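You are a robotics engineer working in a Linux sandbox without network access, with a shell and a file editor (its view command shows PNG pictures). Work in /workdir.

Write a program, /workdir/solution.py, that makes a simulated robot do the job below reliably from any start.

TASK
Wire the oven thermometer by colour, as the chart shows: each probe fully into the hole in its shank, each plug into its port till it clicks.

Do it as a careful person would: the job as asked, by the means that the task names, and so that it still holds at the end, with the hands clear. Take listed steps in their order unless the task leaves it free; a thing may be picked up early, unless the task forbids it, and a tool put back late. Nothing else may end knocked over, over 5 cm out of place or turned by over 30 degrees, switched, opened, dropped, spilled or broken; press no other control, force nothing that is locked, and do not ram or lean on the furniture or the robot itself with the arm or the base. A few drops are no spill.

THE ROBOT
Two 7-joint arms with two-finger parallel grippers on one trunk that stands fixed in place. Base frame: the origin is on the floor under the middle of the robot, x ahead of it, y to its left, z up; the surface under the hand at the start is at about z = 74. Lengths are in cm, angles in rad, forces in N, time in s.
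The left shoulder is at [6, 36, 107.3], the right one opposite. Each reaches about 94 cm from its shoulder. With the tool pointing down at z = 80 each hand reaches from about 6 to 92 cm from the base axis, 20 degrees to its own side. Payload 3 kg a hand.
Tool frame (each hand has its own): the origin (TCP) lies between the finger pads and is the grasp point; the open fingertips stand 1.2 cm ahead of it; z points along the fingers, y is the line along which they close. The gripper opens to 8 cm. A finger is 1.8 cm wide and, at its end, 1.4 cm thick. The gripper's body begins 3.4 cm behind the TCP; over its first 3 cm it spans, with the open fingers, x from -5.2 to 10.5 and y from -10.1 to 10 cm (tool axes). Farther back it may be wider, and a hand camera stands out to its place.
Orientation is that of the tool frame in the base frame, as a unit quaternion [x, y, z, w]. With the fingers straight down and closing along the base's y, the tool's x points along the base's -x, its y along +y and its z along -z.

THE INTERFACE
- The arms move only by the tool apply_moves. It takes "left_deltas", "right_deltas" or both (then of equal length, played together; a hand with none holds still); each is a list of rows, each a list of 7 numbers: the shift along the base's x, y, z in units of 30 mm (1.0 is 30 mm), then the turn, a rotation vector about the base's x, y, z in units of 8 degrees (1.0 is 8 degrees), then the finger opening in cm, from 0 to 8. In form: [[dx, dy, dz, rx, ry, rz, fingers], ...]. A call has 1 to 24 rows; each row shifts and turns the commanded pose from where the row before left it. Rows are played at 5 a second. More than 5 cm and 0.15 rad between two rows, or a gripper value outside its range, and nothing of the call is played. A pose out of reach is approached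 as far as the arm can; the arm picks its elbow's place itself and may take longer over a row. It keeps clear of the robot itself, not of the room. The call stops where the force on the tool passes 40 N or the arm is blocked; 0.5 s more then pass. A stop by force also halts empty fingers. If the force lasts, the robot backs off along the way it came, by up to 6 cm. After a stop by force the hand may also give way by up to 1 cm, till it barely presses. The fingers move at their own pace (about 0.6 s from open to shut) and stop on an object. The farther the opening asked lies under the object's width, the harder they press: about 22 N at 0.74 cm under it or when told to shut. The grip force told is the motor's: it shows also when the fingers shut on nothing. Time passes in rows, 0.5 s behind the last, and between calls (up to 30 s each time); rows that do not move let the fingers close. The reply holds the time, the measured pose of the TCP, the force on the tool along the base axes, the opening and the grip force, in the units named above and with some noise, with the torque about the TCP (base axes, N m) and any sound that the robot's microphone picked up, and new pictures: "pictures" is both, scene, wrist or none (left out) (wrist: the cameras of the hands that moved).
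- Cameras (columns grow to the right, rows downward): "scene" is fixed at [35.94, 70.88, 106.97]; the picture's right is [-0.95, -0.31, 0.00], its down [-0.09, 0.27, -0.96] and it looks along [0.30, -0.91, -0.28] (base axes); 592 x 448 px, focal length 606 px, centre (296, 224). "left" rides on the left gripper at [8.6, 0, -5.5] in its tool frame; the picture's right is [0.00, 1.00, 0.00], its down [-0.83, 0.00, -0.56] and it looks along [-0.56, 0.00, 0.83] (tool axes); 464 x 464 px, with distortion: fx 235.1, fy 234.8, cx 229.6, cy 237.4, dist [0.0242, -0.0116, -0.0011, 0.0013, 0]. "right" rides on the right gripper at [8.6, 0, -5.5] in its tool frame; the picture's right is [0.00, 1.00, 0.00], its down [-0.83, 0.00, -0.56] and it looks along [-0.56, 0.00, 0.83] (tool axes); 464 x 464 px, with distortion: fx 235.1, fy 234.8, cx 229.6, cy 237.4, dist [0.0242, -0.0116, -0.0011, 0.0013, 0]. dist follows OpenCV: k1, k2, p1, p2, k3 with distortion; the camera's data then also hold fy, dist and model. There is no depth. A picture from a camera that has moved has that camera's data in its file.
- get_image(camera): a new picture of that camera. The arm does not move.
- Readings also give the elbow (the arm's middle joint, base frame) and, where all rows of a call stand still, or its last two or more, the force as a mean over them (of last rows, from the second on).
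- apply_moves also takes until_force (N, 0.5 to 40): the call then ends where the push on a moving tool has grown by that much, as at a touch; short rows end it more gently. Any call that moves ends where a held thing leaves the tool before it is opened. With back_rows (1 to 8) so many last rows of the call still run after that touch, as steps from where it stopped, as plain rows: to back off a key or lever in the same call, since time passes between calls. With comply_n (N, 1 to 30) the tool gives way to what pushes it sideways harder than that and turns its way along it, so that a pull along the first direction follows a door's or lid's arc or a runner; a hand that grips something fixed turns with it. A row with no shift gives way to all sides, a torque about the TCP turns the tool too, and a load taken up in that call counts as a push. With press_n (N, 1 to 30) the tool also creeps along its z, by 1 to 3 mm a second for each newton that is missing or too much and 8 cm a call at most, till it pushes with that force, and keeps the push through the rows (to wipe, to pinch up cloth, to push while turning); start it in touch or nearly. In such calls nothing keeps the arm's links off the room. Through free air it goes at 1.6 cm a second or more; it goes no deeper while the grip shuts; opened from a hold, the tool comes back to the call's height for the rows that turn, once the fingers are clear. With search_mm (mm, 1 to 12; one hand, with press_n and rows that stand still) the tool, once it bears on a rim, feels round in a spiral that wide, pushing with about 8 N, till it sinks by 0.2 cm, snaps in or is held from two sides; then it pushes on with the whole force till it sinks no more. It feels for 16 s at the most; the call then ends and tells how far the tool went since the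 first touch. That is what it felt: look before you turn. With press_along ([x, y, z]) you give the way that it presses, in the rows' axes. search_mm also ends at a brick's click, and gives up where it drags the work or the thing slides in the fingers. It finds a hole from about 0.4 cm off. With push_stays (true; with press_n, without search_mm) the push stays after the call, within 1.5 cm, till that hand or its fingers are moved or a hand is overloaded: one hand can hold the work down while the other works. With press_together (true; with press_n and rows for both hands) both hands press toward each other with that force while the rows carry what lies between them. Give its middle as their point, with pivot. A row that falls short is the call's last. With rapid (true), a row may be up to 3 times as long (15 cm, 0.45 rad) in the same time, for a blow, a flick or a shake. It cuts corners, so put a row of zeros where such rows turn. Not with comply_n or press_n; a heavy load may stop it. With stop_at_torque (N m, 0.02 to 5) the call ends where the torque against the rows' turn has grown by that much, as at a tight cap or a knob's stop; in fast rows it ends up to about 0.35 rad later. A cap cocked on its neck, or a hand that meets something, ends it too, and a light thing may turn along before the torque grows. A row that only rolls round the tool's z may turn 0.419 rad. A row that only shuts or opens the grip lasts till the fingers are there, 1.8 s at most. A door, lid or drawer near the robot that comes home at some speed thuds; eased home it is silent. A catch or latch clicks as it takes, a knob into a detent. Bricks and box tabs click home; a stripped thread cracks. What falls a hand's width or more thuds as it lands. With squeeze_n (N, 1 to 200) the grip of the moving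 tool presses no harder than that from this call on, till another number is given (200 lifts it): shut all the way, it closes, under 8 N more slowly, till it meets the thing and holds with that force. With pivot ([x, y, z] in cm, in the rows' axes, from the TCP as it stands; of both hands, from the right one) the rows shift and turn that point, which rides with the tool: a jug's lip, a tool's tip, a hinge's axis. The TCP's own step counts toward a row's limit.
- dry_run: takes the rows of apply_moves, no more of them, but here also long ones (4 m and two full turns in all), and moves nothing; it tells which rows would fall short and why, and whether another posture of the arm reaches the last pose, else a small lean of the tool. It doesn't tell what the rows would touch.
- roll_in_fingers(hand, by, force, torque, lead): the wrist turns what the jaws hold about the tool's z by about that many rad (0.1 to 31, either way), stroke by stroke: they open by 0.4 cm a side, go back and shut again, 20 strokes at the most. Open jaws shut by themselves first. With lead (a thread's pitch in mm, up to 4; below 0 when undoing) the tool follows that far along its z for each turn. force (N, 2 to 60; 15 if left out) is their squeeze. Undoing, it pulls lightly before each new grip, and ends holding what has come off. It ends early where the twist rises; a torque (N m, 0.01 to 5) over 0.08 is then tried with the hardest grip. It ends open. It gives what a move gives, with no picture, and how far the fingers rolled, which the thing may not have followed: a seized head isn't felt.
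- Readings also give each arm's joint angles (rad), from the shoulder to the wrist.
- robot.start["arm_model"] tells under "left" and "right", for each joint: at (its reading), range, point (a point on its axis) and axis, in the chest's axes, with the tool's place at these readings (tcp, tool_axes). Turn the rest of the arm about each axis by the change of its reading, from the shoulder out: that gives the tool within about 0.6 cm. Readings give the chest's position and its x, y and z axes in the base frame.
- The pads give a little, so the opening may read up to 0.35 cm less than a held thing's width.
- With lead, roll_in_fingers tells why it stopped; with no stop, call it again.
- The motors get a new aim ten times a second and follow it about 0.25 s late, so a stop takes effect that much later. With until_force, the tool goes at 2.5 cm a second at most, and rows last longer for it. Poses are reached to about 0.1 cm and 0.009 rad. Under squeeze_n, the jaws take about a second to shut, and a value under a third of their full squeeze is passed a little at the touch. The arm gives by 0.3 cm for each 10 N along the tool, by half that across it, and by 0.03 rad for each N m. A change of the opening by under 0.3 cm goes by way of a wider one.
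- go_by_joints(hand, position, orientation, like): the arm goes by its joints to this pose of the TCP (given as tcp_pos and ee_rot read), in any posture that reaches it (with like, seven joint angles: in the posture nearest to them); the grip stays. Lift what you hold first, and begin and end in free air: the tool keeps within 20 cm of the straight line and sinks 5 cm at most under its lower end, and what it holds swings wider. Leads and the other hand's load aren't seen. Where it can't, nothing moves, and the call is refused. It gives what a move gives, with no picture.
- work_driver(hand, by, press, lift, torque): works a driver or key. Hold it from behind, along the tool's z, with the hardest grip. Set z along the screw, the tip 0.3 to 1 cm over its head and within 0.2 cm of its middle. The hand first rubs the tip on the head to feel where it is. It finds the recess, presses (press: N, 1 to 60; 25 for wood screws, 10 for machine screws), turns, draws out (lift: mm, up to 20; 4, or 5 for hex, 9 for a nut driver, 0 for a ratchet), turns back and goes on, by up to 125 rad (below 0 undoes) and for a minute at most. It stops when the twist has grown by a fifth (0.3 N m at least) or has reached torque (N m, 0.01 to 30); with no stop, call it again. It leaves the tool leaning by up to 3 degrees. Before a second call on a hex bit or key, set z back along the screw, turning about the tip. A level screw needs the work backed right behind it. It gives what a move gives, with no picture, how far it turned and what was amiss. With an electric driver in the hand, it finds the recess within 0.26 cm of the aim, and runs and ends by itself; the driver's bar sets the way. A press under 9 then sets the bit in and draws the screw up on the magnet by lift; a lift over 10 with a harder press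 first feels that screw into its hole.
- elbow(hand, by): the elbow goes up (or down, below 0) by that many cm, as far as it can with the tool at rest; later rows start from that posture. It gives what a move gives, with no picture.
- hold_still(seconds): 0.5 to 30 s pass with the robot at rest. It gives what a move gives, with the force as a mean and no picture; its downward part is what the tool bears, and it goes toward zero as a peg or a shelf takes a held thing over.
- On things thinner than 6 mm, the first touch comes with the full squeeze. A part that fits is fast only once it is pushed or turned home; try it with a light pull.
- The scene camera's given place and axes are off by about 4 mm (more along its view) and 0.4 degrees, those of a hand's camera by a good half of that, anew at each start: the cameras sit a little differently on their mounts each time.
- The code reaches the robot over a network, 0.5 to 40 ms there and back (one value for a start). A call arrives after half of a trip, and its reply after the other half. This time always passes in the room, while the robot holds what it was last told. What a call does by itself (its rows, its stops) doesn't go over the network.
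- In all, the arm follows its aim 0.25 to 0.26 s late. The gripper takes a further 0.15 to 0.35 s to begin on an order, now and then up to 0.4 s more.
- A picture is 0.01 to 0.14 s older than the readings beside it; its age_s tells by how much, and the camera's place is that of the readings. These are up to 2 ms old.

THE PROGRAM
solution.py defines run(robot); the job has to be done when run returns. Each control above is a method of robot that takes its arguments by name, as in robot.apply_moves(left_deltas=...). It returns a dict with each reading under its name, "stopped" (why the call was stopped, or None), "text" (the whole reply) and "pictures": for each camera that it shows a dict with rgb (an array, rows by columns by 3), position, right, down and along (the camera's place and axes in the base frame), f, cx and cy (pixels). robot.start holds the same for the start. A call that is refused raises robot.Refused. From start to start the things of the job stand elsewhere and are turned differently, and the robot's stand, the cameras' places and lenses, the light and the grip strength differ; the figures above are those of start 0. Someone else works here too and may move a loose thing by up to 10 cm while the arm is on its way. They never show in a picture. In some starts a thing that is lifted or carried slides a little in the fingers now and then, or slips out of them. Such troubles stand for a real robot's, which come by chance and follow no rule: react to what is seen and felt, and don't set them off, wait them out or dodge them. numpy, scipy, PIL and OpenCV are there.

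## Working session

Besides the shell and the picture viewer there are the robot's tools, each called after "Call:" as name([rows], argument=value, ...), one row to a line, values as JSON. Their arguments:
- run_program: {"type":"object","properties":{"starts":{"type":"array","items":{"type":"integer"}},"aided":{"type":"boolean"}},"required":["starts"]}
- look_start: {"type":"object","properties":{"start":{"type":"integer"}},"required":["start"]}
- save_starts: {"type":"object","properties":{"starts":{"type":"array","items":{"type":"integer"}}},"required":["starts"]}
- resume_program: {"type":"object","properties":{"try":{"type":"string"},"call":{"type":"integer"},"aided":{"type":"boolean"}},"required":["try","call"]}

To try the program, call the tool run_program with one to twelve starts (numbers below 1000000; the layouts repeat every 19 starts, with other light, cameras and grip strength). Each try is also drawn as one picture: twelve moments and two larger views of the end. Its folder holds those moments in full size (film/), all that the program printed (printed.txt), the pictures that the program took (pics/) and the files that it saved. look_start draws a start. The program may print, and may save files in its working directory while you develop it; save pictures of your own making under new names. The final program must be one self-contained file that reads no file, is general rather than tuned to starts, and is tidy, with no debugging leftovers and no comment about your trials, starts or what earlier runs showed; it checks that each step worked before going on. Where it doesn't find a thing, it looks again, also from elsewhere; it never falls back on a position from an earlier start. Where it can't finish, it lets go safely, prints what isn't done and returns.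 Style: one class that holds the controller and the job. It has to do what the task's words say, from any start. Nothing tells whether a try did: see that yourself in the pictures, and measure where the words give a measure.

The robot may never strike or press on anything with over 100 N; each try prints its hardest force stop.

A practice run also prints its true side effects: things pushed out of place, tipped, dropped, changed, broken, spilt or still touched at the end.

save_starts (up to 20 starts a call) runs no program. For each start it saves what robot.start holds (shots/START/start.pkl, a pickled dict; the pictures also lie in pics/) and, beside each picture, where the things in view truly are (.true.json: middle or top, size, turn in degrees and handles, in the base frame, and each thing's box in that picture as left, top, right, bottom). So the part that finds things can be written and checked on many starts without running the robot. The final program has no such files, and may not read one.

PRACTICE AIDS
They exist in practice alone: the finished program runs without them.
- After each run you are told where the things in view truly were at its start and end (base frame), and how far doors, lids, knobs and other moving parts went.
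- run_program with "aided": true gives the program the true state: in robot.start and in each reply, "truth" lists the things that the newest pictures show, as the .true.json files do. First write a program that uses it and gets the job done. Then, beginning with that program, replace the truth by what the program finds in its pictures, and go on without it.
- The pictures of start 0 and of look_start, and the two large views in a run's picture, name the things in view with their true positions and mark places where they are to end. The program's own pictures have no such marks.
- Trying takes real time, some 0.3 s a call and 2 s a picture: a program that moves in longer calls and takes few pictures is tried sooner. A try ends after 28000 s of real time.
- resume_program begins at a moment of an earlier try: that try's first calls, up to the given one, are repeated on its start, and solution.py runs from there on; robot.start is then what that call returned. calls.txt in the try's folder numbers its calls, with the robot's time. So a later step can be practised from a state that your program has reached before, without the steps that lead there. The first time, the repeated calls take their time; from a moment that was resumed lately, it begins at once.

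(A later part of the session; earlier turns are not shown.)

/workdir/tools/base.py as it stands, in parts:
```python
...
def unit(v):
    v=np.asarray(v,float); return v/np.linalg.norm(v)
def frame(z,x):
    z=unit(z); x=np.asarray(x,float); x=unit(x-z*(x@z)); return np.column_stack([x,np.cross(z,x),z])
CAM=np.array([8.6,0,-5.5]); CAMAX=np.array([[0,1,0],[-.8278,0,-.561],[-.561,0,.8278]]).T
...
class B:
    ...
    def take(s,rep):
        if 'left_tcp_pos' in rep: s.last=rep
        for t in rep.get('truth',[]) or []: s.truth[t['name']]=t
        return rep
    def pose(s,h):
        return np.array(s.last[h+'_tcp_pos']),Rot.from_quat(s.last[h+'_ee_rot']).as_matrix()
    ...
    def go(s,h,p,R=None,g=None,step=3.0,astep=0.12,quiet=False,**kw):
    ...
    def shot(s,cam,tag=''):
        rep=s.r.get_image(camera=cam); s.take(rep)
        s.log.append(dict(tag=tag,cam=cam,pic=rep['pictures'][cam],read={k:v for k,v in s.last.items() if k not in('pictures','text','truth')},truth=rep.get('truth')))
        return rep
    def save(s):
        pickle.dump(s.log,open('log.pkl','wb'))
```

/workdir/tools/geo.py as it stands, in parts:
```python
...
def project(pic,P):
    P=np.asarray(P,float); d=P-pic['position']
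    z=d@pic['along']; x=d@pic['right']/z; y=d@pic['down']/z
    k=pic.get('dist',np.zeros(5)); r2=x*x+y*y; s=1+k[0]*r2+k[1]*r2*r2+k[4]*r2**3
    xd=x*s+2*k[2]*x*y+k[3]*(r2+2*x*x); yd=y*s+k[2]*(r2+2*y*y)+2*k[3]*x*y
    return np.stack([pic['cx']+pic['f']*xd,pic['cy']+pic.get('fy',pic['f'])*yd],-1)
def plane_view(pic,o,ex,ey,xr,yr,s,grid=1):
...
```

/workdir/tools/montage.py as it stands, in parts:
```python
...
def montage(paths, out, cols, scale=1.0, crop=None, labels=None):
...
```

```bash
cd /workdir; cat > /tmp/ba.py <<'EOF'
import sys; sys.path.insert(0,'tools')
from geo import *
from scipy.optimize import least_squares
from scipy.ndimage import map_coordinates
L=pickle.load(open(sys.argv[1],'rb'))
a=np.radians(-4); ex=np.array([np.cos(a),np.sin(a),0]); ey=np.array([-ex[1],ex[0],0])
ports=np.array([np.array([58.2,-5.6,77.2])+2*ex+(3*k-4.5)*ey for k in range(4)])
holes=np.array([[73.5,-15.2,79.9],[74,-8.4,79.9],[74.5,-1.6,79.9],[75,5.1,79.9]])-1.0*ex
def samp(pic,P):
    uv=project(pic,P).astype(np.float32); sh=uv.shape[:-1]
    return np.stack([map_coordinates(pic['rgb'][...,c].astype(float),[uv[...,1],uv[...,0]],order=1) for c in range(3)],-1)
def disc(pic,c):
    th=np.linspace(0,2*np.pi,72,endpoint=False); N=np.stack([np.cos(th),np.sin(th),0*th],1); r=1.15; c=c.copy()
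    for half in(.5,.33,.33):
        t=np.linspace(-half,half,41); S=samp(pic,c+N[:,None]*(r+t)[None,:,None])
        i=S[:,:4].mean(1); o=S[:,-4:].mean(1); al=np.einsum('ntc,nc->nt',S-o[:,None],i-o)/((i-o)**2).sum(1)[:,None]
        d=-half+al.mean(1)*2*half
        A=np.c_[N[:,:2],np.ones(72)]; w=np.ones(72)
        for _ in range(5):
            x=np.linalg.lstsq(A*w[:,None],d*w,rcond=None)[0]; e=d-A@x; w=1/np.sqrt(1+(e/.03)**2)
        c[:2]+=x[:2]; r+=x[2]
    return c,r,np.median(abs(e))
def hole(pic,c,span):
    s=25; g=np.arange(-span*s,span*s+1)/s; P=c+np.stack([*np.meshgrid(g,g),np.zeros((len(g),len(g)))],-1)
    S=samp(pic,P); f=S[...,1].astype(np.float32)
    k=np.arange(-15,16)/s; r=np.hypot(*np.meshgrid(k,k)); T=np.where(r<.3,0,np.where(r<.45,1,.3)).astype(np.float32); T=cv2.GaussianBlur(T,(0,0),1.5)
    m=cv2.matchTemplate(f,T,cv2.TM_CCOEFF_NORMED); y,x=np.unravel_index(m[1:-1,1:-1].argmax(),m[1:-1,1:-1].shape); y+=1;x+=1
    dx=.5*(m[y,x-1]-m[y,x+1])/(m[y,x-1]-2*m[y,x]+m[y,x+1]); dy=.5*(m[y-1,x]-m[y+1,x])/(m[y-1,x]-2*m[y,x]+m[y+1,x])
    return c+[g[x+15]+dx/s,g[y+15]+dy/s,0],m[y,x]
def corr(pic,x):
    C=np.column_stack([pic['right'],pic['down'],pic['along']]); C=Rot.from_matrix(C).as_matrix(); C2=C@Rot.from_rotvec(x[3:]).as_matrix()
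    return dict(pic,position=pic['position']+C@x[:3],right=C2[:,0],down=C2[:,1],along=C2[:,2])
X={'left':np.zeros(6),'right':np.zeros(6)}; pts=np.vstack([ports,holes])
for it in range(3):
    obs=[]
    for j,e in enumerate(L):
        pic=corr(e['pic'],X[e['cam']])
        for k in range(8):
            if k<4: c,r,q=disc(pic,pts[k]); ok=q<.03
            else:
                c,q=hole(pic,pts[k],2.2 if it==0 else 1.0); ok=q>.6 and (pic['position']-c)[2]/np.linalg.norm(pic['position']-c)>.55
            if it==2 and j<1: print(j,k,c,round(r,3),round(q,3))
            if ok: obs.append((j,k,project(pic,c)))
    def res(v):
        P=v[12:].reshape(-1,3); pics=[corr(e['pic'],v[:6] if e['cam']=='left' else v[6:12]) for e in L]
        return np.concatenate([project(pics[j],P[k])-uv for j,k,uv in obs]+[v[:12]/np.tile([.2]*3+[.005]*3,2)*.2])
    r=least_squares(res,np.r_[X['left'],X['right'],pts.ravel()],loss='soft_l1',f_scale=.3); v=r.x
    X={'left':v[:6],'right':v[6:12]}; pts=v[12:].reshape(-1,3)
    e=res(v)[:-12].reshape(-1,2); print(len(obs),'rms',np.sqrt((e**2).mean()),'med',np.median(abs(e)))
np.set_printoptions(precision=3)
print({h:(x[:3],np.degrees(x[3:])) for h,x in X.items()}); print(pts)
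for j in range(len(L)): print(j,np.round(np.mean([e[i] for i,o in enumerate(obs) if o[0]==j],0),2),np.round(np.std([e[i] for i,o in enumerate(obs) if o[0]==j],0),2),[o[1] for o in obs if o[0]==j])
EOF
python3 /tmp/ba.py runs/003_start0/log.pkl
```

```text
48 rms 0.2807381901755592 med 0.12243367582029663
48 rms 0.2788278515089069 med 0.1269246661439425
0 0 [ 59.52 -10.38  77.05] 1.167 0.002
0 1 [59.73 -7.29 77.06] 1.164 0.002
0 2 [59.94 -4.2  77.07] 1.177 0.003
0 3 [60.14 -1.11 77.08] 1.172 0.002
0 4 [ 36.4  129.92 767.59] 1.172 0.045
0 5 [   nan    nan 245.39] 1.172 0.0
0 6 [   nan    nan 826.05] 1.172 0.0
0 7 [    nan     nan 1439.73] 1.172 0.0
48 rms 0.2787906578290784 med 0.12686041648876056
{'left': (array([-0.017, -0.053, -0.043]), array([0.043, 0.273, 0.352])), 'right': (array([-0.097, -0.283, -0.655]), array([ 0.027, -0.376, -0.18 ]))}
[[  59.543  -10.39    77.051]
 [  59.743   -7.288   77.059]
 [  59.944   -4.19    77.068]
 [  60.142   -1.097   77.084]
 [   2.429 -217.024 1439.837]
 [-249.17  -110.534  415.667]
 [ 336.521  457.294 1533.937]
 [1350.426  163.139 2772.271]]
0 [0.02 0.17] [0.1  0.11] [0, 1, 2, 3]
1 [ 0.29 -0.04] [0.12 0.19] [0, 1, 2, 3]
2 [ 0.05 -0.41] [0.1  0.25] [0, 1, 2, 3]
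3 [-0.09  0.02] [0.09 0.18] [0, 1, 2, 3]
4 [-0.03  0.03] [0.2  0.06] [0, 1, 2, 3]
5 [-0.22  0.06] [0.15 0.02] [0, 1, 2, 3]
6 [-0.19 -0.15] [0.23 0.13] [0, 1, 2, 3]
7 [ 0.09 -0.09] [0.25 0.06] [0, 1, 2, 3]
8 [-0.08  0.01] [0.01 0.15] [0, 1, 2, 3]
9 [ 0.62 -0.01] [0.02 0.08] [0, 1, 2, 3]
10 [-0.11 -0.01] [0.14 0.24] [0, 1, 2, 3]
11 [-0.13  0.55] [0.33 0.36] [0, 1, 2, 3]/tmp/ba.py:28: RuntimeWarning: invalid value encountered in scalar divide
  dx=.5*(m[y,x-1]-m[y,x+1])/(m[y,x-1]-2*m[y,x]+m[y,x+1]); dy=.5*(m[y-1,x]-m[y+1,x])/(m[y-1,x]-2*m[y,x]+m[y+1,x])
```

```bash
cd /workdir; python3 -c "
import sys; sys.path.insert(0,'tools')
from geo import *; from montage import *
L=pickle.load(open('runs/003_start0/log.pkl','rb'))
L0=pickle.load(open('runs/002_start0/log.pkl','rb'))
ims=[plane_view(e['pic'],[74,-5,79.9],[0,-1,0],[-1,0,0],(-14,14),(-5,5),40) for e in (L0[5],L[1],L[7],L[6])]
montage(ims,'view/a.png',1)
"
```

```text
(no output)
```

View /workdir/view/a.png

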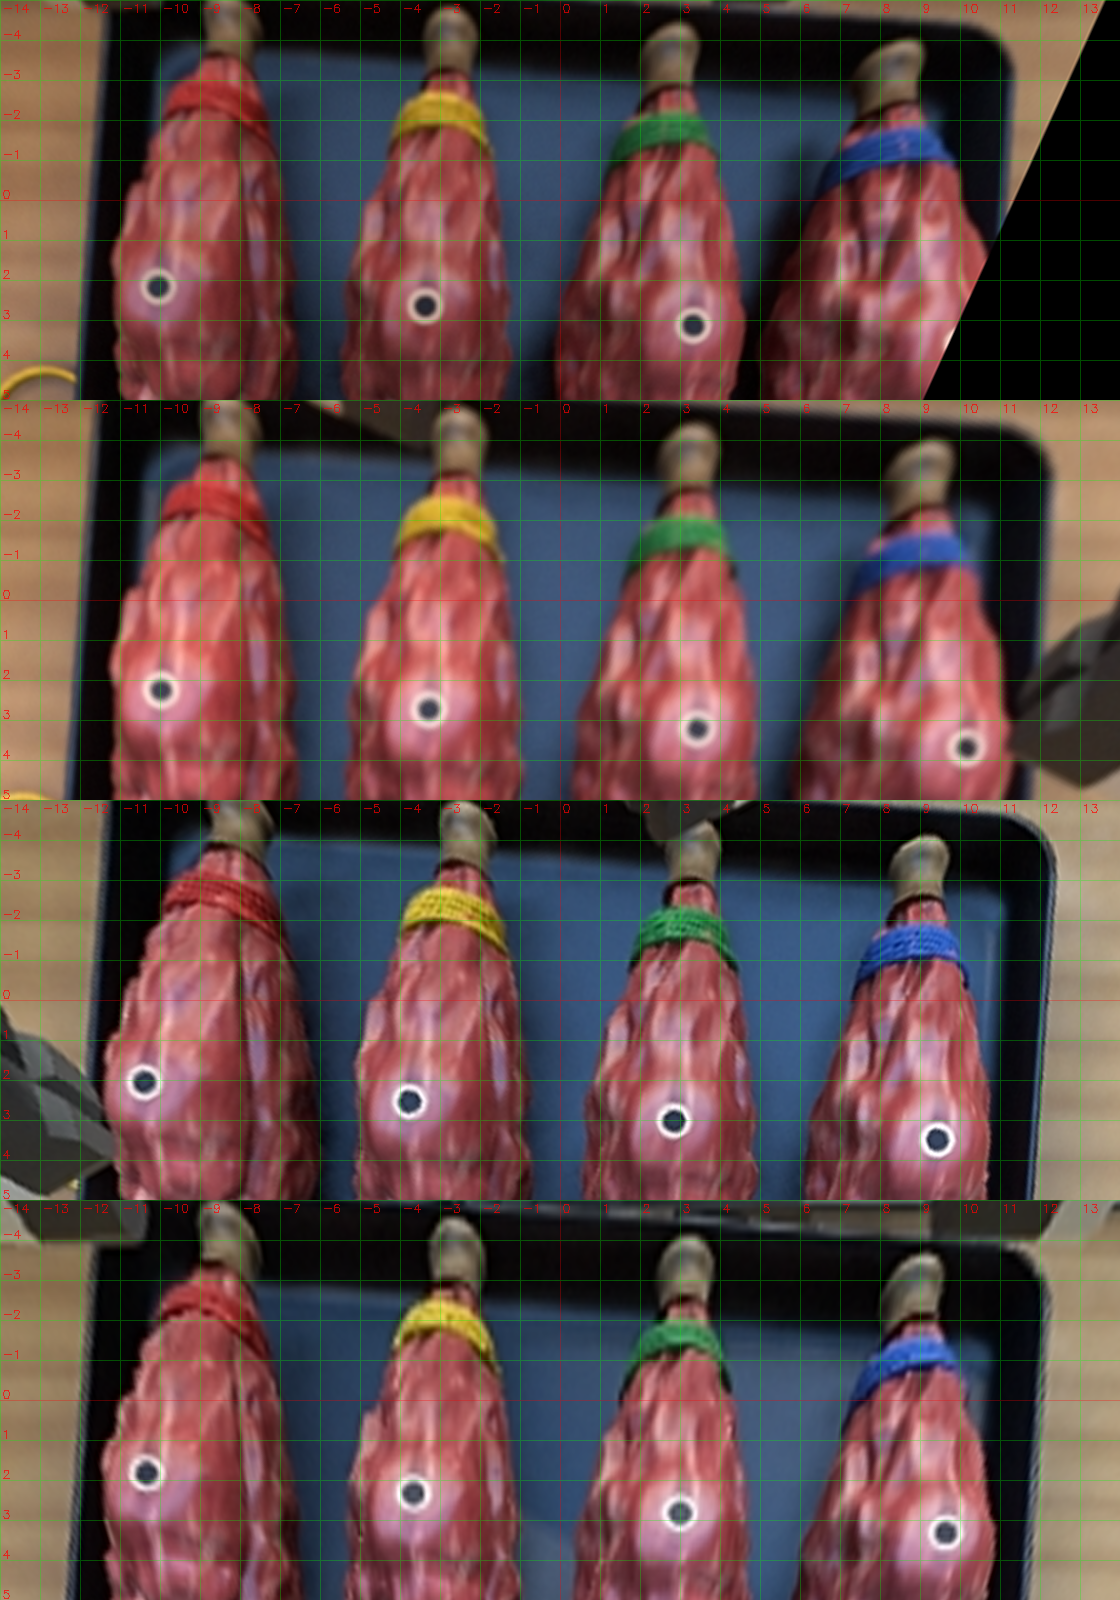

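```bash
cd /workdir; sed -i 's/-1.0\*ex/-3.1*ex/; s/2.2 if it==0 else 1.0/1.4 if it==0 else 1.0/; s/r<.3,0,np.where(r<.45/r<.28,0,np.where(r<.43/' /tmp/ba.py; python3 /tmp/ba.py runs/003_start0/log.pkl
```

```text
82 rms 0.35698997448516184 med 0.16615090935236765
82 rms 0.353017188492453 med 0.16495812477910476
0 0 [ 59.32 -10.46  77.02] 1.197 0.003
0 1 [59.54 -7.29 77.02] 1.194 0.002
0 2 [59.76 -4.13 77.03] 1.207 0.003
0 3 [59.98 -0.96 77.04] 1.201 0.003
0 4 [ 70.39 -15.39  79.8 ] 1.201 0.729
0 5 [70.94 -8.44 79.81] 1.201 0.78
0 6 [71.47 -1.49 79.84] 1.201 0.797
0 7 [72.01  5.45 79.86] 1.201 0.773
82 rms 0.3533567949411122 med 0.16899054322328766
{'left': (array([ 0.088, -0.051, -0.589]), array([-0.132,  0.06 ,  0.41 ])), 'right': (array([-0.089, -0.241, -1.047]), array([ 0.158, -0.484,  0.295]))}
[[ 59.336 -10.461  77.021]
 [ 59.558  -7.293  77.023]
 [ 59.779  -4.125  77.028]
 [ 59.999  -0.958  77.039]
 [ 70.412 -15.41   79.797]
 [ 70.955  -8.435  79.811]
 [ 71.486  -1.481  79.844]
 [ 72.022   5.448  79.864]]
0 [-0.02  0.16] [0.06 0.04] [0, 1, 2, 3, 4, 5, 6, 7]
1 [ 0.36 -0.07] [0.11 0.04] [0, 1, 2, 3, 4, 5, 6, 7]
2 [ 0.12 -0.73] [0.08 0.14] [0, 1, 2, 3, 4, 5, 6, 7]
3 [-0.12 -0.12] [0.13 0.14] [0, 1, 2, 3, 7]
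4 [-0.11  0.15] [0.06 0.02] [0, 1, 2, 3]
5 [-0.31  0.25] [0.2  0.09] [0, 1, 2, 3, 4, 5, 6, 7]
6 [-0.17 -0.1 ] [0.08 0.03] [0, 1, 2, 3, 4, 5, 6, 7]
7 [ 0.04 -0.16] [0.15 0.25] [0, 1, 2, 3, 4, 5, 6, 7]
8 [ 0.33 -0.01] [0.26 0.11] [0, 1, 2, 3, 4, 5, 6, 7]
9 [ 0.82 -0.14] [0.35 0.1 ] [0, 1, 2, 3, 4]
10 [-0.11 -0.01] [0.12 0.  ] [0, 1, 2, 3]
11 [-0.35  0.68] [0.23 0.15] [0, 1, 2, 3, 4, 5, 6, 7]
```

```bash
cd /workdir; cat >> tools/base.py <<'EOF'
def tool(yaw,tilt):
    a=np.radians(yaw); t=np.radians(tilt); f=np.array([np.cos(a),np.sin(a),0]); up=np.array([0,0,1.])
    return frame(f*np.sin(t)-up*np.cos(t),-f*np.cos(t)-up*np.sin(t))
def brief(rep,h):
    return [l for l in rep['text'].split('\n') if not l.startswith(('left_','right_','chest','time','left j','right j'))],rep[h+'_tcp_pos'],rep[h+'_contact_force'],rep[h+'_torque'],rep[h+'_grip_width'],rep[h+'_finger_force'],rep['time']
EOF
cat > /tmp/e3.py <<'EOF'
def run(robot):
    b=B(robot)
    c=np.array([66,-5,78.5]); D=tool(0,0)
    try:
        for h,sg in(('left',1),('right',-1)):
            o='left' if h=='right' else 'right'
            b.go(o,[45,-sg*32,102],D,g=8,quiet=True)
            for yaw,tilt,dist,off in [(0,0,27,0),(-30,-10,18,5),(-75,0,20,2),(-40,5,25,-6),(0,-5,17,4),(35,5,21,0)]:
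                R=tool(sg*yaw,tilt); al=R@CAMAX[:,2]; dn=R@CAMAX[:,1]
                d=unit(al-0.1*dn)
                p=c-d*dist-R@CAM+[0,sg*off,0]
                r1=b.go(h,p,R,quiet=True); r2=b.take(robot.hold_still(seconds=1.0)); b.shot(h,'cal')
                print(np.array(r1[h+'_tcp_pos'])-p,np.array(r2[h+'_tcp_pos'])-p,np.array(r1[h+'_ee_rot'])*1000-np.array(r2[h+'_ee_rot'])*1000)
            b.go(h,[50,sg*25,100],D,quiet=True)
        T={t['name']:t for t in robot.start['truth']}
        holes=dict(blue=(70.45,-15.05),green=(70.93,-8.2),yellow=(71.4,-1.4),red=(71.88,5.33))
        for col,h,sg in(('yellow','left',1),('red','left',1),('blue','right',-1),('green','right',-1)):
            b.shot('left'); b.shot('right')
            t=b.truth[col+' probe']; yaw=t['yaw']-90; a=np.radians(yaw); cd=np.array([np.cos(a),np.sin(a),0]); print(col,t)
            p=np.array(t['centre'])+2.3*cd; p[2]=75.42; R=tool(yaw,-45)
            b.go(h,p+[0,0,6],R,g=3); b.go(h,p+[0,0,1],R,step=1.5,quiet=True); b.go(h,p,R,step=.3); b.shot(h,'pre')
            rep=b.go(h,p,R,g=0); b.shot(h,'grasp')
            b.go(h,p+[0,0,5],R,step=1,quiet=True)
            tip=6.6*np.array([.7071,0,.7071])-.8*np.array([.7071,0,-.7071])
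            R2=tool(-sg*15,45); H=np.array([*holes[col],79.9]); q=H-R2@tip
            b.go(h,np.array([p[0]+3,p[1],90]),tool(yaw/2,0),step=2,quiet=True)
            b.go(h,q+[0,0,3],R2,step=2); b.go(h,q+[0,0,.5],R2,step=1); b.shot(h,'hover'); b.shot('scene')
            rep=b.go(h,q+[0,0,-3.6],R2,step=.3,until_force=5); print(brief(rep,h))
            rep=b.take(robot.apply_moves(**{h+'_deltas':[[0,0,0,0,0,0,0]]*5},press_n=12,search_mm=5,press_along=[0,0,-1])); print(brief(rep,h),q)
            b.shot(h,'in')
            p1,R1=b.pose(h); b.go(h,p1,R1,g=2.6,quiet=True); b.go(h,p1-6*R1[:,2],R1,step=1.5,quiet=True); b.shot(h,'after'); b.shot('scene')
            b.go(h,[50,sg*22,100],D,quiet=True)
        b.shot('left'); b.shot('right')
    finally:
        b.save()
EOF
cat tools/base.py /tmp/e3.py > solution.py
```

```text
(no output)
```

Call:
run_program(starts=[0], aided=true)

```text
start 0: the program ran to its end; ended at 157 s after 130 calls; force stops 0; side effects: none; picture: runs/004_start0/film.png
truly, at the start (base frame, cm): red probe lead middle [61.5, 17.1, 74.2]; red plug middle [48.8, 21.0, 74.6], turned 59.0 degrees; red probe middle [48.1, 16.7, 74.6], turned 59.0 degrees; yellow probe lead middle [62.1, 10.3, 74.2]; yellow plug middle [48.6, 10.1, 74.6], turned 79.0 degrees; yellow probe middle [49.4, 5.9, 74.6], turned 79.0 degrees; green probe lead middle [68.5, -29.6, 74.2]; green plug middle [56.8, -20.8, 74.6], turned 60.0 degrees; green probe middle [56.2, -25.0, 74.6], turned 60.0 degrees; blue probe lead middle [59.6, -25.8, 74.5]; blue plug middle [45.6, -29.5, 74.6], turned 111.0 degrees; blue probe middle [48.5, -32.7, 74.6], turned 110.0 degrees; red-tied lamb shank middle [75.0, 5.1, 77.2], turned -4.0 degrees; blue-tied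 lamb shank middle [73.5, -15.2, 77.2], turned -4.0 degrees; oven thermometer middle [58.2, -5.6, 75.6], turned -94.0 degrees; red tomato half middle [58.5, 40.3, 75.7], turned 90.0 degrees
truly, at the end (base frame, cm): red probe lead middle [67.2, 15.1, 77.7]; red plug middle [48.9, 21.1, 74.6], turned 59.0 degrees; red probe middle [71.9, 5.3, 80.6], turned 76.0 degrees; yellow probe lead middle [67.3, 7.4, 77.8]; yellow plug middle [48.7, 10.5, 74.7], turned 78.0 degrees; yellow probe middle [71.4, -1.5, 80.6], turned 74.0 degrees; green probe lead middle [72.8, -16.6, 79.9]; green plug middle [57.0, -20.3, 74.7], turned 78.0 degrees; green probe middle [70.8, -8.2, 80.6], turned 106.0 degrees; blue probe lead middle [64.9, -19.6, 77.5]; blue plug middle [46.6, -26.6, 74.7], turned -42.0 degrees; blue probe middle [70.3, -14.8, 80.6], turned 105.0 degrees; oven thermometer middle [58.2, -5.6, 75.6], turned -94.0 degrees; red tomato half middle [58.5, 40.3, 75.7], turned 90.0 degrees; blue-tied lamb shank middle [73.4, -15.3, 77.2], turned -11.0 degrees; yellow tomato half middle [65.1, 40.3, 75.7], turned 90.0 degrees
e on the tool changed by as much as was asked; the commanded pose now lies on the row's line, as far along as the tool got"], [69.61, -15.11, 86.4], [-0.3, 0.0, 0.3], [-0.02, 0.02, 0.03], 1.16, 21.4, 117.7)
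(['the right tool went since the first touch: [-0.1, -0.01, -1.6]', 'heard: snap', 'stopped in row 5 (right hand): it sank and bears again, or is held from two sides; the commanded pose is now the measured one'], [69.47, -15.08, 82.94], [0.4, -0.2, 1.4], [0.0, -0.02, 0.03], 1.16, 22.1, 124.8) [ 69.68 -15.26  86.5 ]
green {'name': 'green probe', 'centre': [56.2, -25.0, 74.6], 'size': [1.2, 1.2, 8.6], 'yaw': 60.0, 'tilt': 90, 'foot_top_z': [74.0, 75.3]}
go right t=131.6 to [ 58.19 -26.15  81.42] err [-0.17 -0.07  0.16] rot [0.55 0.5  0.11] F [0.8, 0.2, -0.1] w 2.98 ff 0.0 q [0.531, 0.833, -0.586, 1.676, 0.74, 1.607, 0.143] stop None
go right t=134.0 to [ 58.19 -26.15  75.42] err [-0.06  0.06  0.05] rot [-0.23 -0.04  0.11] F [-2.5, -0.7, 3.3] w 2.93 ff 0.0 q [0.518, 0.953, -0.557, 1.634, 0.791, 1.531, 0.113] stop None
go right t=135.2 to [ 58.19 -26.15  75.42] err [-0.01 -0.09  0.09] rot [0.23 0.11 0.18] F [-2.4, -0.8, 4.6] w 1.16 ff 21.4 q [0.51, 0.956, -0.553, 1.627, 0.791, 1.539, 0.108] stop None
go right t=141.3 to [70.16 -8.41 89.5 ] err [-0.08 -0.07  0.11] rot [-0.02 -0.06 -0.21] F [0.5, -0.5, -0.6] w 1.16 ff 22.2 q [0.524, 0.616, 0.019, 2.019, 0.684, -0.333, -0.463] stop None
go right t=142.4 to [70.16 -8.41 87.  ] err [-0.01  0.07 -0.08] rot [-0.08  0.14  0.16] F [-0.3, 0.1, 0.1] w 1.16 ff 22.0 q [0.466, 0.682, 0.077, 2.0, 0.625, -0.38, -0.438] stop None
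go right t=145.0 to [70.16 -8.41 82.9 ] err [-0.05 -0.07  1.58] rot [-0.12  0.14  0.26] F [0.3, 0.0, -0.7] w 1.16 ff 21.6 q [0.433, 0.74, 0.108, 1.983, 0.583, -0.417, -0.419] stop stopped in row 10 (right hand): the force on the tool changed by as much as was asked; the commanded pose now lies on the row's line, as far along as the tool got
(["stopped in row 10 (right hand): the force on the tool changed by as much as was asked; the commanded pose now lies on the row's line, as far along as the tool got"], [70.11, -8.48, 84.48], [0.3, 0.0, -0.7], [-0.03, 0.04, -0.02], 1.16, 21.6, 145.0)
(['the right tool went since the first touch: [-0.19, -0.07, -1.44]', 'heard: snap', 'stopped in row 5 (right hand): it sank and bears again, or is held from two sides; the commanded pose is now the measured one'], [69.88, -8.44, 82.92], [0.7, 0.1, 0.0], [-0.05, -0.02, -0.01], 1.16, 21.9, 151.5) [70.16 -8.41 86.5 ]
```

```bash
cd /workdir; ls runs; head -12 runs/004_start0/printed.txt; grep -v '^go' runs/004_start0/printed.txt | tail -n +13 | cut -c1-60,150-330; grep '^go' runs/004_start0/printed.txt | grep '75.42' | cut -c1-140; python3 - <<'EOF'
import pickle
L=pickle.load(open('/workdir/runs/004_start0/log.pkl','rb'))
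pickle.dump([e for e in L if e['tag']=='cal'],open('/tmp/cal.pkl','wb'))
EOF
python3 /tmp/ba.py /tmp/cal.pkl | tail -22
```

```text
002_start0
003_start0
004_start0
[-0.   -0.09  0.05] [-0.04 -0.09  0.06] [-1.  0.  1. -1.]
[0.04 0.09 0.12] [ 0.06  0.13 -0.02] [3. 0. 0. 1.]
[-0.03 -0.06  0.09] [-0.02 -0.06  0.02] [ 2. -1.  1.  0.]
[ 0.08 -0.01 -0.06] [ 0.06 -0.05 -0.03] [-1.  0.  0.  0.]
[-0.04  0.07  0.05] [-0.05  0.06  0.07] [-2.  0.  0. -1.]
[ 0.02  0.05 -0.11] [-0.03 -0.01 -0.15] [-2. -1. -1.  2.]
[0.02 0.   0.02] [-0.02  0.04 -0.06] [ 0.  0. -1. -1.]
[ 0.01 -0.11 -0.01] [-0.01 -0.13 -0.01] [-2.  0.  0. -1.]
[ 0.12  0.03 -0.  ] [0.11 0.04 0.04] [0. 0. 0. 0.]
[-0.04  0.12 -0.04] [-0.02  0.11 -0.04] [0. 0. 0. 0.]
[0.02 0.04 0.08] [-0.    0.02  0.05] [ 2.  0.  0. -1.]
[ 0.01 -0.12  0.04] [-0.04 -0.04  0.05] [ 3. -1.  0.  0.]
yellow {'name': 'yellow probe', 'centre': [49.4, 5.9, 74.6],
(["stopped in row 12 (left hand): the force on the tool chanas the tool got"], [70.57, -1.26, 84.52], [0.0, 0.1, 0.4], [0.01, -0.03, 0.02], 1.18, 22.3, 66.0)
(['the left tool went since the first touch: [-0.15, 0.02, - from two sides; the commanded pose is now the measured one'], [70.41, -1.24, 82.9], [0.9, 0.0, 1.1], [0.01, -0.02, 0.0], 1.18, 21.4, 70.4) [70.63 -1.19 86.5 ]
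red {'name': 'red probe', 'centre': [48.1, 16.7, 74.6], 'siz
(["stopped in row 11 (left hand): the force on the tool chanas the tool got"], [71.15, 5.49, 84.36], [0.3, -0.2, -1.7], [0.01, -0.01, 0.02], 1.15, 21.8, 91.7)
(['the left tool went since the first touch: [-0.12, -0.03, d from two sides; the commanded pose is now the measured one'], [71.03, 5.47, 82.86], [-0.7, 0.0, 1.4], [-0.03, 0.02, 0.01], 1.15, 21.8, 98.0) [71.11  5.54 86.5 ]
blue {'name': 'blue probe', 'centre': [48.5, -32.7, 74.6], '
(["stopped in row 5 (right hand): the force on the tool chanas the tool got"], [69.61, -15.11, 86.4], [-0.3, 0.0, 0.3], [-0.02, 0.02, 0.03], 1.16, 21.4, 117.7)
(['the right tool went since the first touch: [-0.1, -0.01, d from two sides; the commanded pose is now the measured one'], [69.47, -15.08, 82.94], [0.4, -0.2, 1.4], [0.0, -0.02, 0.03], 1.16, 22.1, 124.8) [ 69.68 -15.26  86.5 ]
green {'name': 'green probe', 'centre': [56.2, -25.0, 74.6],
(["stopped in row 10 (right hand): the force on the tool cha as the tool got"], [70.11, -8.48, 84.48], [0.3, 0.0, -0.7], [-0.03, 0.04, -0.02], 1.16, 21.6, 145.0)
(['the right tool went since the first touch: [-0.19, -0.07,eld from two sides; the commanded pose is now the measured one'], [69.88, -8.44, 82.92], [0.7, 0.1, 0.0], [-0.05, -0.02, -0.01], 1.16, 21.9, 151.5) [70.16 -8.41 86.5 ]
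go left t=54.6 to [51.66  5.46 75.42] err [0.02 0.02 0.28] rot [-0.42 -0.33 -0.14] F [-4.7, 3.1, 7.3] w 2.98 ff 0.0 q [0.429, 0.937, 0.099, 
go left t=55.8 to [51.66  5.46 75.42] err [ 0.06 -0.03  0.23] rot [-0.86 -0.65 -0.22] F [-6.1, 5.3, 14.8] w 1.18 ff 22.5 q [0.428, 0.935, 0.
go left t=80.3 to [50.07 15.52 75.42] err [-0.03  0.13  0.09] rot [ 0.12  0.16 -0.06] F [0.2, 0.4, 2.2] w 2.96 ff 0.3 q [0.559, 0.805, -0.11
go left t=81.6 to [50.07 15.52 75.42] err [-0.03 -0.05  0.09] rot [-0.16 -0.29 -0.11] F [-1.2, -0.7, 7.0] w 1.15 ff 21.9 q [0.56, 0.801, -0.
go right t=107.6 to [ 50.66 -31.91  75.42] err [ 0.06 -0.03  0.08] rot [-0.1  -0.23  0.14] F [-1.2, -1.3, 2.2] w 3.02 ff 0.0 q [0.185, 0.712
go right t=108.8 to [ 50.66 -31.91  75.42] err [0.02 0.01 0.09] rot [-0.16  0.13  0.13] F [0.5, -0.7, 3.4] w 1.16 ff 22.3 q [0.185, 0.716, -
go right t=134.0 to [ 58.19 -26.15  75.42] err [-0.06  0.06  0.05] rot [-0.23 -0.04  0.11] F [-2.5, -0.7, 3.3] w 2.93 ff 0.0 q [0.518, 0.953
go right t=135.2 to [ 58.19 -26.15  75.42] err [-0.01 -0.09  0.09] rot [0.23 0.11 0.18] F [-2.4, -0.8, 4.6] w 1.16 ff 21.4 q [0.51, 0.956, -
94 rms 0.3224372438351622 med 0.21257378362282964
{'left': (array([ 0.004, -0.154, -0.004]), array([-0.128,  0.4  , -0.023])), 'right': (array([-0.187, -0.235, -0.389]), array([ 0.375, -0.115, -0.043]))}
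[[ 59.582 -10.354  76.953]
 [ 59.768  -7.263  76.971]
 [ 59.958  -4.177  76.982]
 [ 60.143  -1.092  76.997]
 [ 70.423 -15.066  79.658]
 [ 70.886  -8.28   79.686]
 [ 71.357  -1.508  79.7  ]
 [ 71.819   5.258  79.724]]
0 [0.01 0.33] [0.08 0.1 ] [0, 1, 2, 3, 4, 5, 6, 7]
1 [ 0.02 -0.15] [0.07 0.11] [0, 1, 2, 3, 5, 6, 7]
2 [ 0.13 -0.57] [0.05 0.07] [0, 1, 2, 3, 4, 5, 6, 7]
3 [ 0.16 -0.35] [0.13 0.11] [0, 1, 2, 3, 4, 5, 6, 7]
4 [-0.05  0.16] [0.09 0.08] [0, 1, 2, 3, 4, 5, 6, 7]
5 [-0.32  0.51] [0.07 0.16] [0, 1, 2, 3, 4, 5, 6, 7]
6 [-0.25  0.01] [0.07 0.07] [0, 1, 2, 3, 4, 5, 6, 7]
7 [0.19 0.01] [0.07 0.06] [0, 1, 2, 3, 4, 5, 6]
8 [ 0.79 -0.03] [0.11 0.13] [0, 1, 2, 3, 4, 5, 6, 7]
9 [ 0.22 -0.34] [0.06 0.14] [0, 1, 2, 3, 4, 5, 6, 7]
10 [-0.32  0.04] [0.21 0.07] [0, 1, 2, 3, 4, 5, 6, 7]
11 [-0.35  0.23] [0.18 0.08] [0, 1, 2, 3, 4, 5, 6, 7]
```

View /workdir/runs/004_start0/film.png

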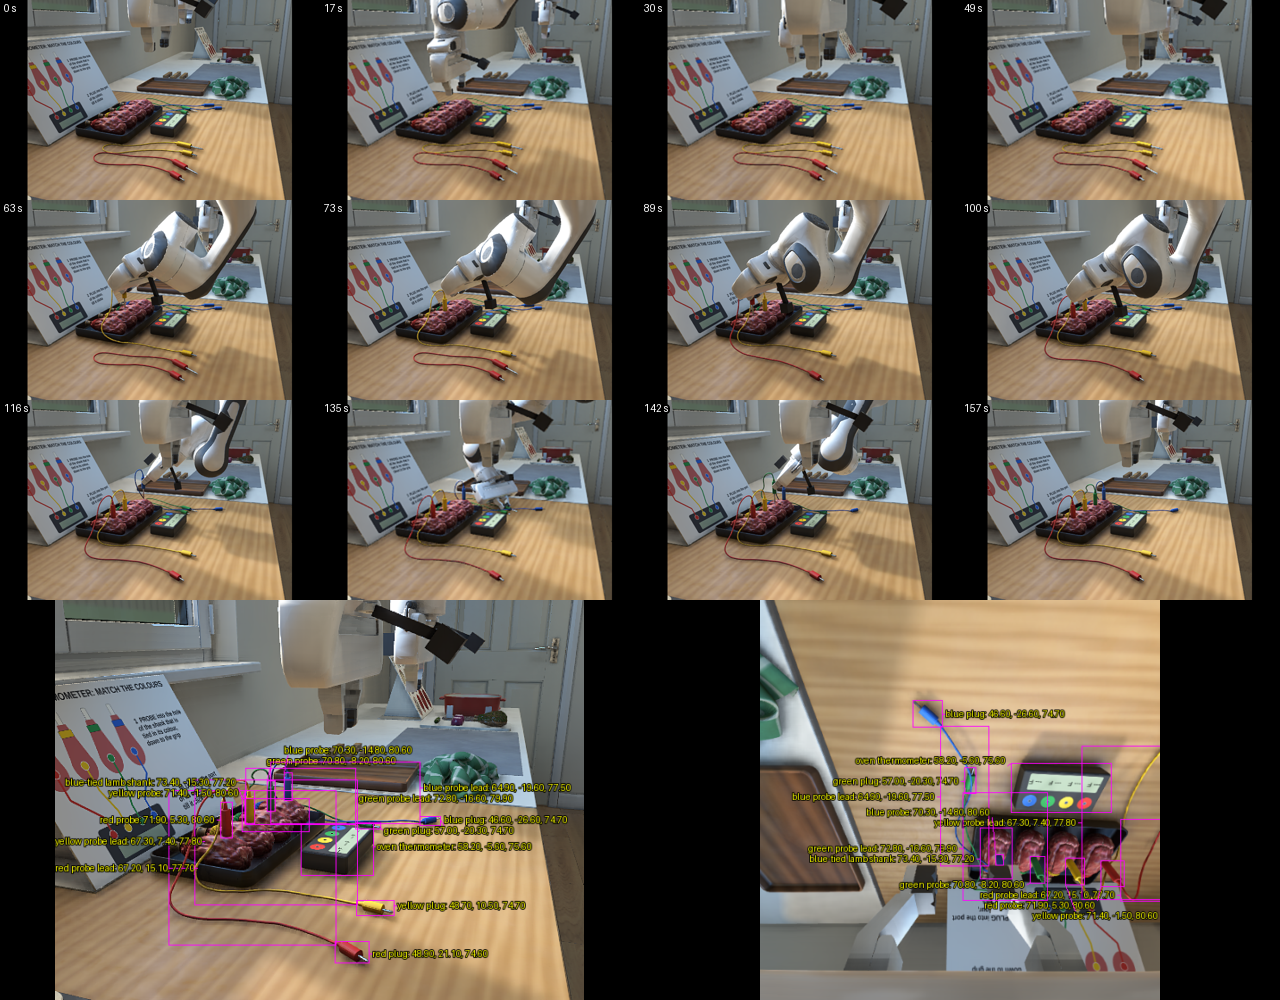

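```bash
cd /workdir; python3 -c "
import sys; sys.path.insert(0,'tools')
from geo import *; from montage import *
L=pickle.load(open('runs/004_start0/log.pkl','rb'))
np.set_printoptions(precision=3)
for e in L[:12]:
    h=e['cam']; p=np.array(e['read'][h+'_tcp_pos']); R=Rot.from_quat(e['read'][h+'_ee_rot']).as_matrix(); q=e['pic']
    print(h,R.T@(q['position']-p),R.T@q['along'],R.T@q['right'],q['age_s'])
print([(i,e['cam'][0],e['tag']) for i,e in enumerate(L)][12:])
sel=[e for e in L if e['tag'] in('pre','grasp','hover','in','after')]
sel=sel[:5]+sel[10:15]+[L[-2],L[-1]]
montage([e['pic']['rgb'][...,::-1].copy() for e in sel],'view/a.png',4,scale=0.9,labels=[e['tag'] for e in sel])
"; grep 'heard' runs/004_start0/printed.txt | cut -c1-90
```

```text
left [ 8.63 -0.07 -5.29] [-0.561  0.001  0.828] [ 0.001  1.    -0.   ] 0.02
left [ 8.552 -0.072 -5.291] [-0.562 -0.001  0.827] [0.001 1.    0.001] 0.038
left [ 8.513 -0.063 -5.3  ] [-0.561 -0.002  0.828] [-0.     1.     0.002] 0.033
left [ 8.575 -0.047 -5.325] [-0.561 -0.002  0.828] [-0.001  1.     0.001] 0.018
left [ 8.599 -0.044 -5.321] [-0.561  0.001  0.828] [-0.     1.    -0.001] 0.046
left [ 8.648 -0.026 -5.321] [-0.562 -0.     0.827] [0. 1. 0.] 0.031
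right [ 8.48  0.04 -5.37] [-0.561  0.001  0.828] [ 0.001  1.    -0.001] 0.025
right [ 8.506  0.001 -5.369] [-0.561  0.001  0.828] [-0.     1.    -0.001] 0.044
right [ 8.535 -0.05  -5.363] [-0.562  0.001  0.827] [ 0.     1.    -0.001] 0.029
right [ 8.502 -0.031 -5.351] [-0.561 -0.     0.828] [-0.  1. -0.] 0.024
right [ 8.524  0.042 -5.351] [-0.561  0.     0.828] [-0.     1.    -0.001] 0.042
right [ 8.524  0.077 -5.33 ] [-0.561 -0.001  0.828] [-0.     1.     0.001] 0.037
[(12, 'l', ''), (13, 'r', ''), (14, 'l', 'pre'), (15, 'l', 'grasp'), (16, 'l', 'hover'), (17, 's', ''), (18, 'l', 'in'), (19, 'l', 'after'), (20, 's', ''), (21, 'l', ''), (22, 'r', ''), (23, 'l', 'pre'), (24, 'l', 'grasp'), (25, 'l', 'hover'), (26, 's', ''), (27, 'l', 'in'), (28, 'l', 'after'), (29, 's', ''), (30, 'l', ''), (31, 'r', ''), (32, 'r', 'pre'), (33, 'r', 'grasp'), (34, 'r', 'hover'), (35, 's', ''), (36, 'r', 'in'), (37, 'r', 'after'), (38, 's', ''), (39, 'l', ''), (40, 'r', ''), (41, 'r', 'pre'), (42, 'r', 'grasp'), (43, 'r', 'hover'), (44, 's', ''), (45, 'r', 'in'), (46, 'r', 'after'), (47, 's', ''), (48, 'l', ''), (49, 'r', '')]
(['the left tool went since the first touch: [-0.15, 0.02, -1.55]', 'heard: snap', 'stoppe
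(['the left tool went since the first touch: [-0.12, -0.03, -1.43]', 'heard: snap', 'stopp
(['the right tool went since the first touch: [-0.1, -0.01, -1.6]', 'heard: snap', 'stoppe
(['the right tool went since the first touch: [-0.19, -0.07, -1.44]', 'heard: snap', 'stop
```

View /workdir/view/a.png

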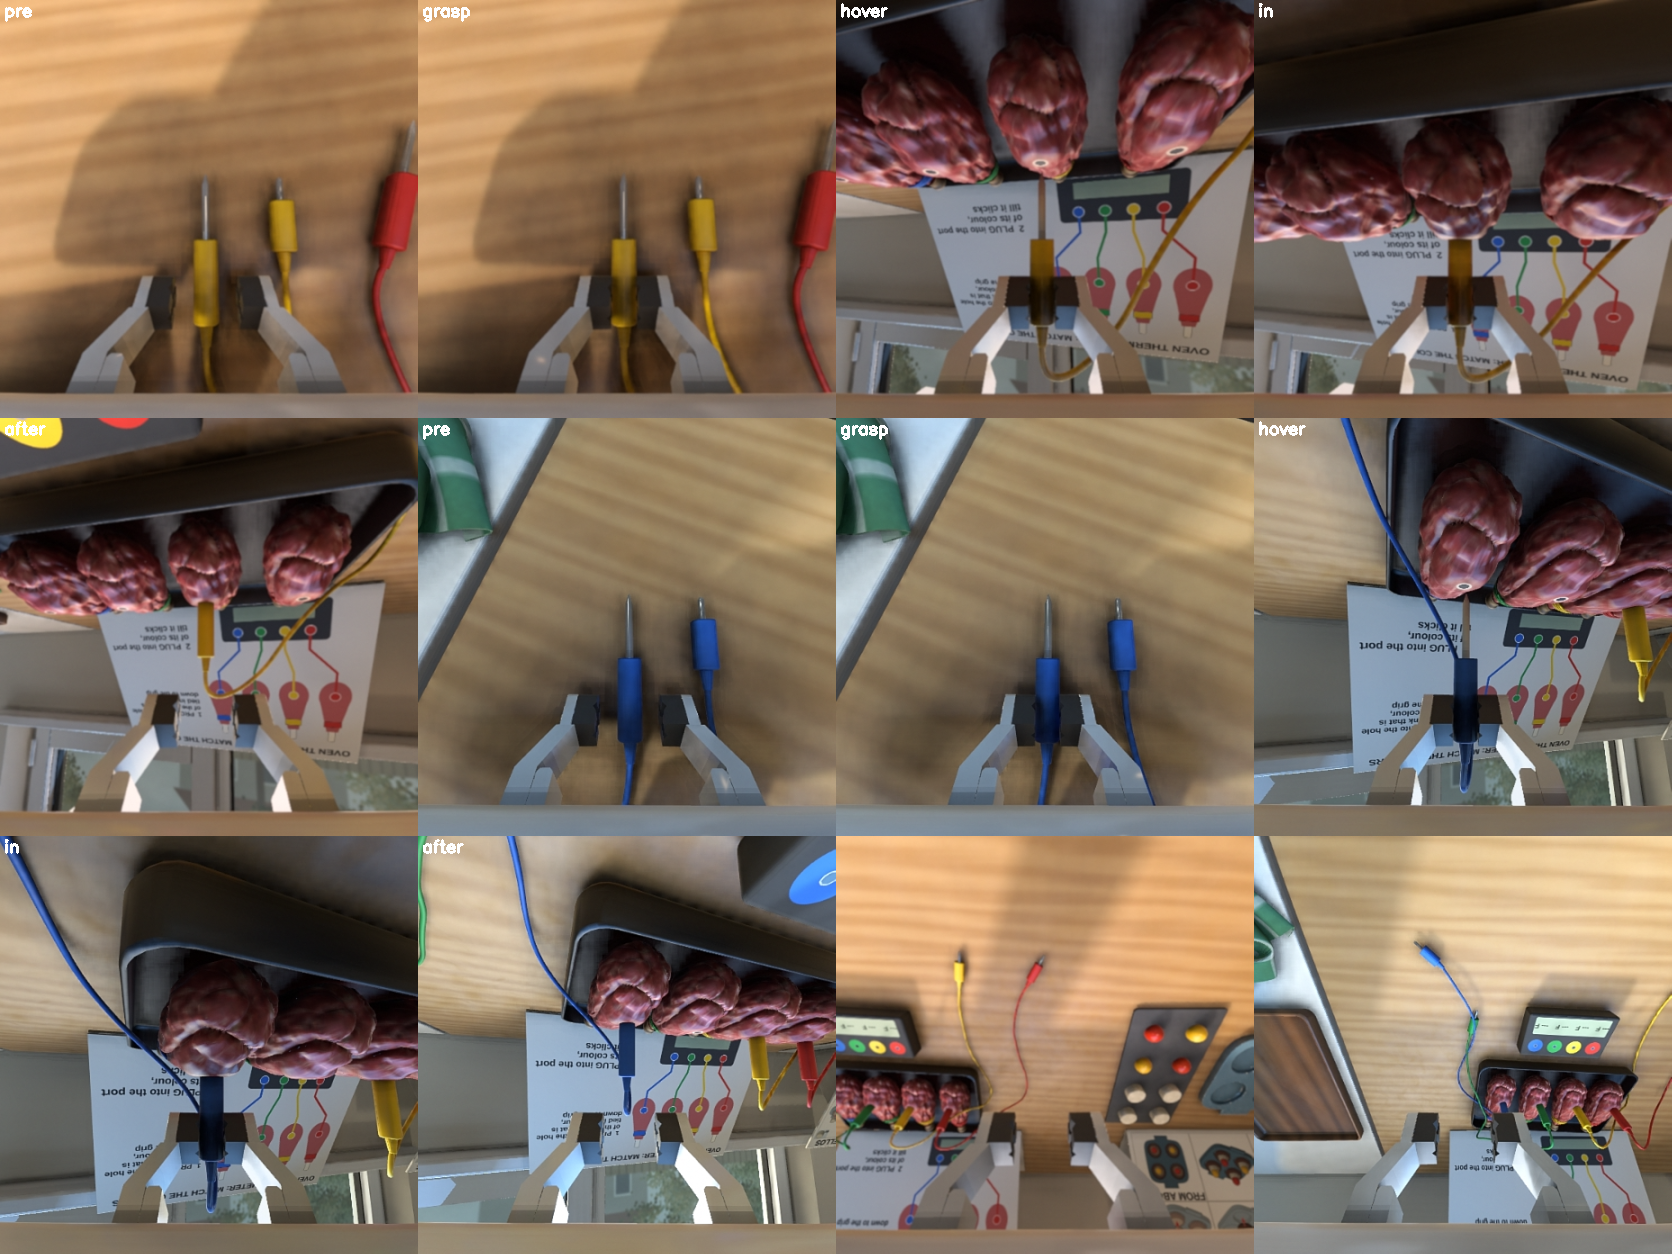

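```bash
cd /workdir; cat /tmp/ba.py | sed '/^np.set_printoptions(precision=3)/,$d' > /tmp/ba2.py; cat >> /tmp/ba2.py <<'EOF'
np.set_printoptions(precision=3)
def cam_from(e,x,mode):
    pic=e['pic']; C=Rot.from_matrix(np.column_stack([pic['right'],pic['down'],pic['along']])).as_matrix(); pos=pic['position']
    if 'T' in mode:
        h=e['cam']; R=Rot.from_quat(e['read'][h+'_ee_rot']).as_matrix(); pos=np.array(e['read'][h+'_tcp_pos'])+R@[8.6,0,-5.5]
    C2=C@Rot.from_rotvec(x[3:6]).as_matrix(); pos=pos+C@x[:3]
    if 'p' in mode: pos=pos+x[6:9]
    if 'r' in mode: C2=Rot.from_rotvec(x[9:12]).as_matrix()@C2
    out=dict(pic,position=pos,right=C2[:,0],down=C2[:,1],along=C2[:,2])
    if 'f' in mode: out['f']=pic['f']*(1+x[12]); out['fy']=pic['fy']*(1+x[12])
    return out
for mode in ('','p','r','pr','prf','Tp','Tpr'):
    def res(v):
        P=v[26:].reshape(-1,3); pics=[cam_from(e,v[:13] if e['cam']=='left' else v[13:26],mode) for e in L]
        return np.concatenate([project(pics[j],P[k])-uv for j,k,uv in obs]+[v[:26]/np.tile([.2]*3+[.005]*3+[.2]*3+[.005]*3+[.01],2)*.1])
    r=least_squares(res,np.r_[np.zeros(26),pts.ravel()],loss='soft_l1',f_scale=.3); v=r.x; e=res(v)[:-26].reshape(-1,2); P=v[26:].reshape(-1,3)
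    print(mode,'rms',np.sqrt((e**2).mean()).round(3),'span',np.linalg.norm(P[0]-P[3]).round(3),np.linalg.norm(P[4]-P[7]).round(3),'z',P[[0,3,4,7],2],P[7,:2])
    for x in (v[:13],v[13:26]): print('    ',x[:3],np.degrees(x[3:6]),x[6:9],np.degrees(x[9:12]),x[12].round(4))
EOF
python3 /tmp/ba2.py /tmp/cal.pkl | tail -21
```

```text
 rms 0.323 span 9.28 20.372 z [76.954 76.998 79.659 79.726] [71.818  5.258]
     [ 0.001 -0.158 -0.006] [-0.14   0.408 -0.028] [-0.  0.  0.] [-0.  0. -0.] 0.0
     [-0.189 -0.233 -0.39 ] [ 0.379 -0.111 -0.049] [ 0.  0. -0.] [-0. -0. -0.] -0.0
p rms 0.093 span 9.299 20.412 z [77.042 77.055 79.773 79.767] [71.856  5.297]
     [-0.016 -0.203 -0.002] [-0.13   0.327 -0.05 ] [0.05  0.05  0.132] [ 0.  0. -0.] 0.0
     [-0.182 -0.111 -0.556] [ 0.279 -0.049 -0.113] [-0.05  -0.05  -0.132] [ 0. -0. -0.] -0.0
r rms 0.113 span 9.298 20.407 z [77.013 77.047 79.734 79.763] [71.843  5.286]
     [ 0.051 -0.141 -0.08 ] [-0.127  0.107  0.037] [ 0. -0. -0.] [ 0.161 -0.083  0.102] 0.0
     [-0.187 -0.224 -0.468] [ 0.174 -0.098  0.055] [ 0. -0. -0.] [-0.094  0.172  0.064] -0.0
pr rms 0.077 span 9.3 20.413 z [77.041 77.046 79.778 79.753] [71.839  5.3  ]
     [ 0.004 -0.23   0.033] [-0.136  0.213 -0.051] [0.027 0.025 0.16 ] [ 0.04  -0.061  0.15 ] 0.0
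     [-0.197 -0.098 -0.597] [ 0.249 -0.122 -0.016] [-0.027 -0.025 -0.16 ] [-0.086  0.072  0.203] -0.0
prf rms 0.072 span 9.301 20.416 z [77.039 77.041 79.784 79.748] [71.844  5.298]
     [-0.005 -0.226 -0.009] [-0.137  0.244 -0.068] [0.028 0.026 0.151] [ 0.021 -0.066  0.126] 0.0018
     [-0.207 -0.105 -0.517] [ 0.254 -0.102 -0.007] [-0.028 -0.026 -0.151] [-0.103  0.06   0.209] -0.0038
Tp rms 0.095 span 9.307 20.438 z [77.078 77.079 79.802 79.791] [71.868  5.32 ]
     [ 0.003 -0.178  0.055] [-0.031  0.281  0.011] [-0.007  0.008  0.042] [0. 0. 0.] 0.0
     [-0.152 -0.259 -0.4  ] [ 0.147 -0.107 -0.081] [ 0.007 -0.008 -0.042] [-0.  0.  0.] -0.0
Tpr rms 0.086 span 9.313 20.444 z [77.086 77.082 79.835 79.812] [71.896  5.32 ]
     [ 0.004 -0.158  0.061] [ 0.042  0.308 -0.071] [-0.019  0.007  0.054] [-0.027 -0.137 -0.04 ] -0.0
     [-0.159 -0.223 -0.429] [ 0.199 -0.186  0.021] [ 0.019 -0.007 -0.054] [-0.023 -0.064  0.171] 0.0
```

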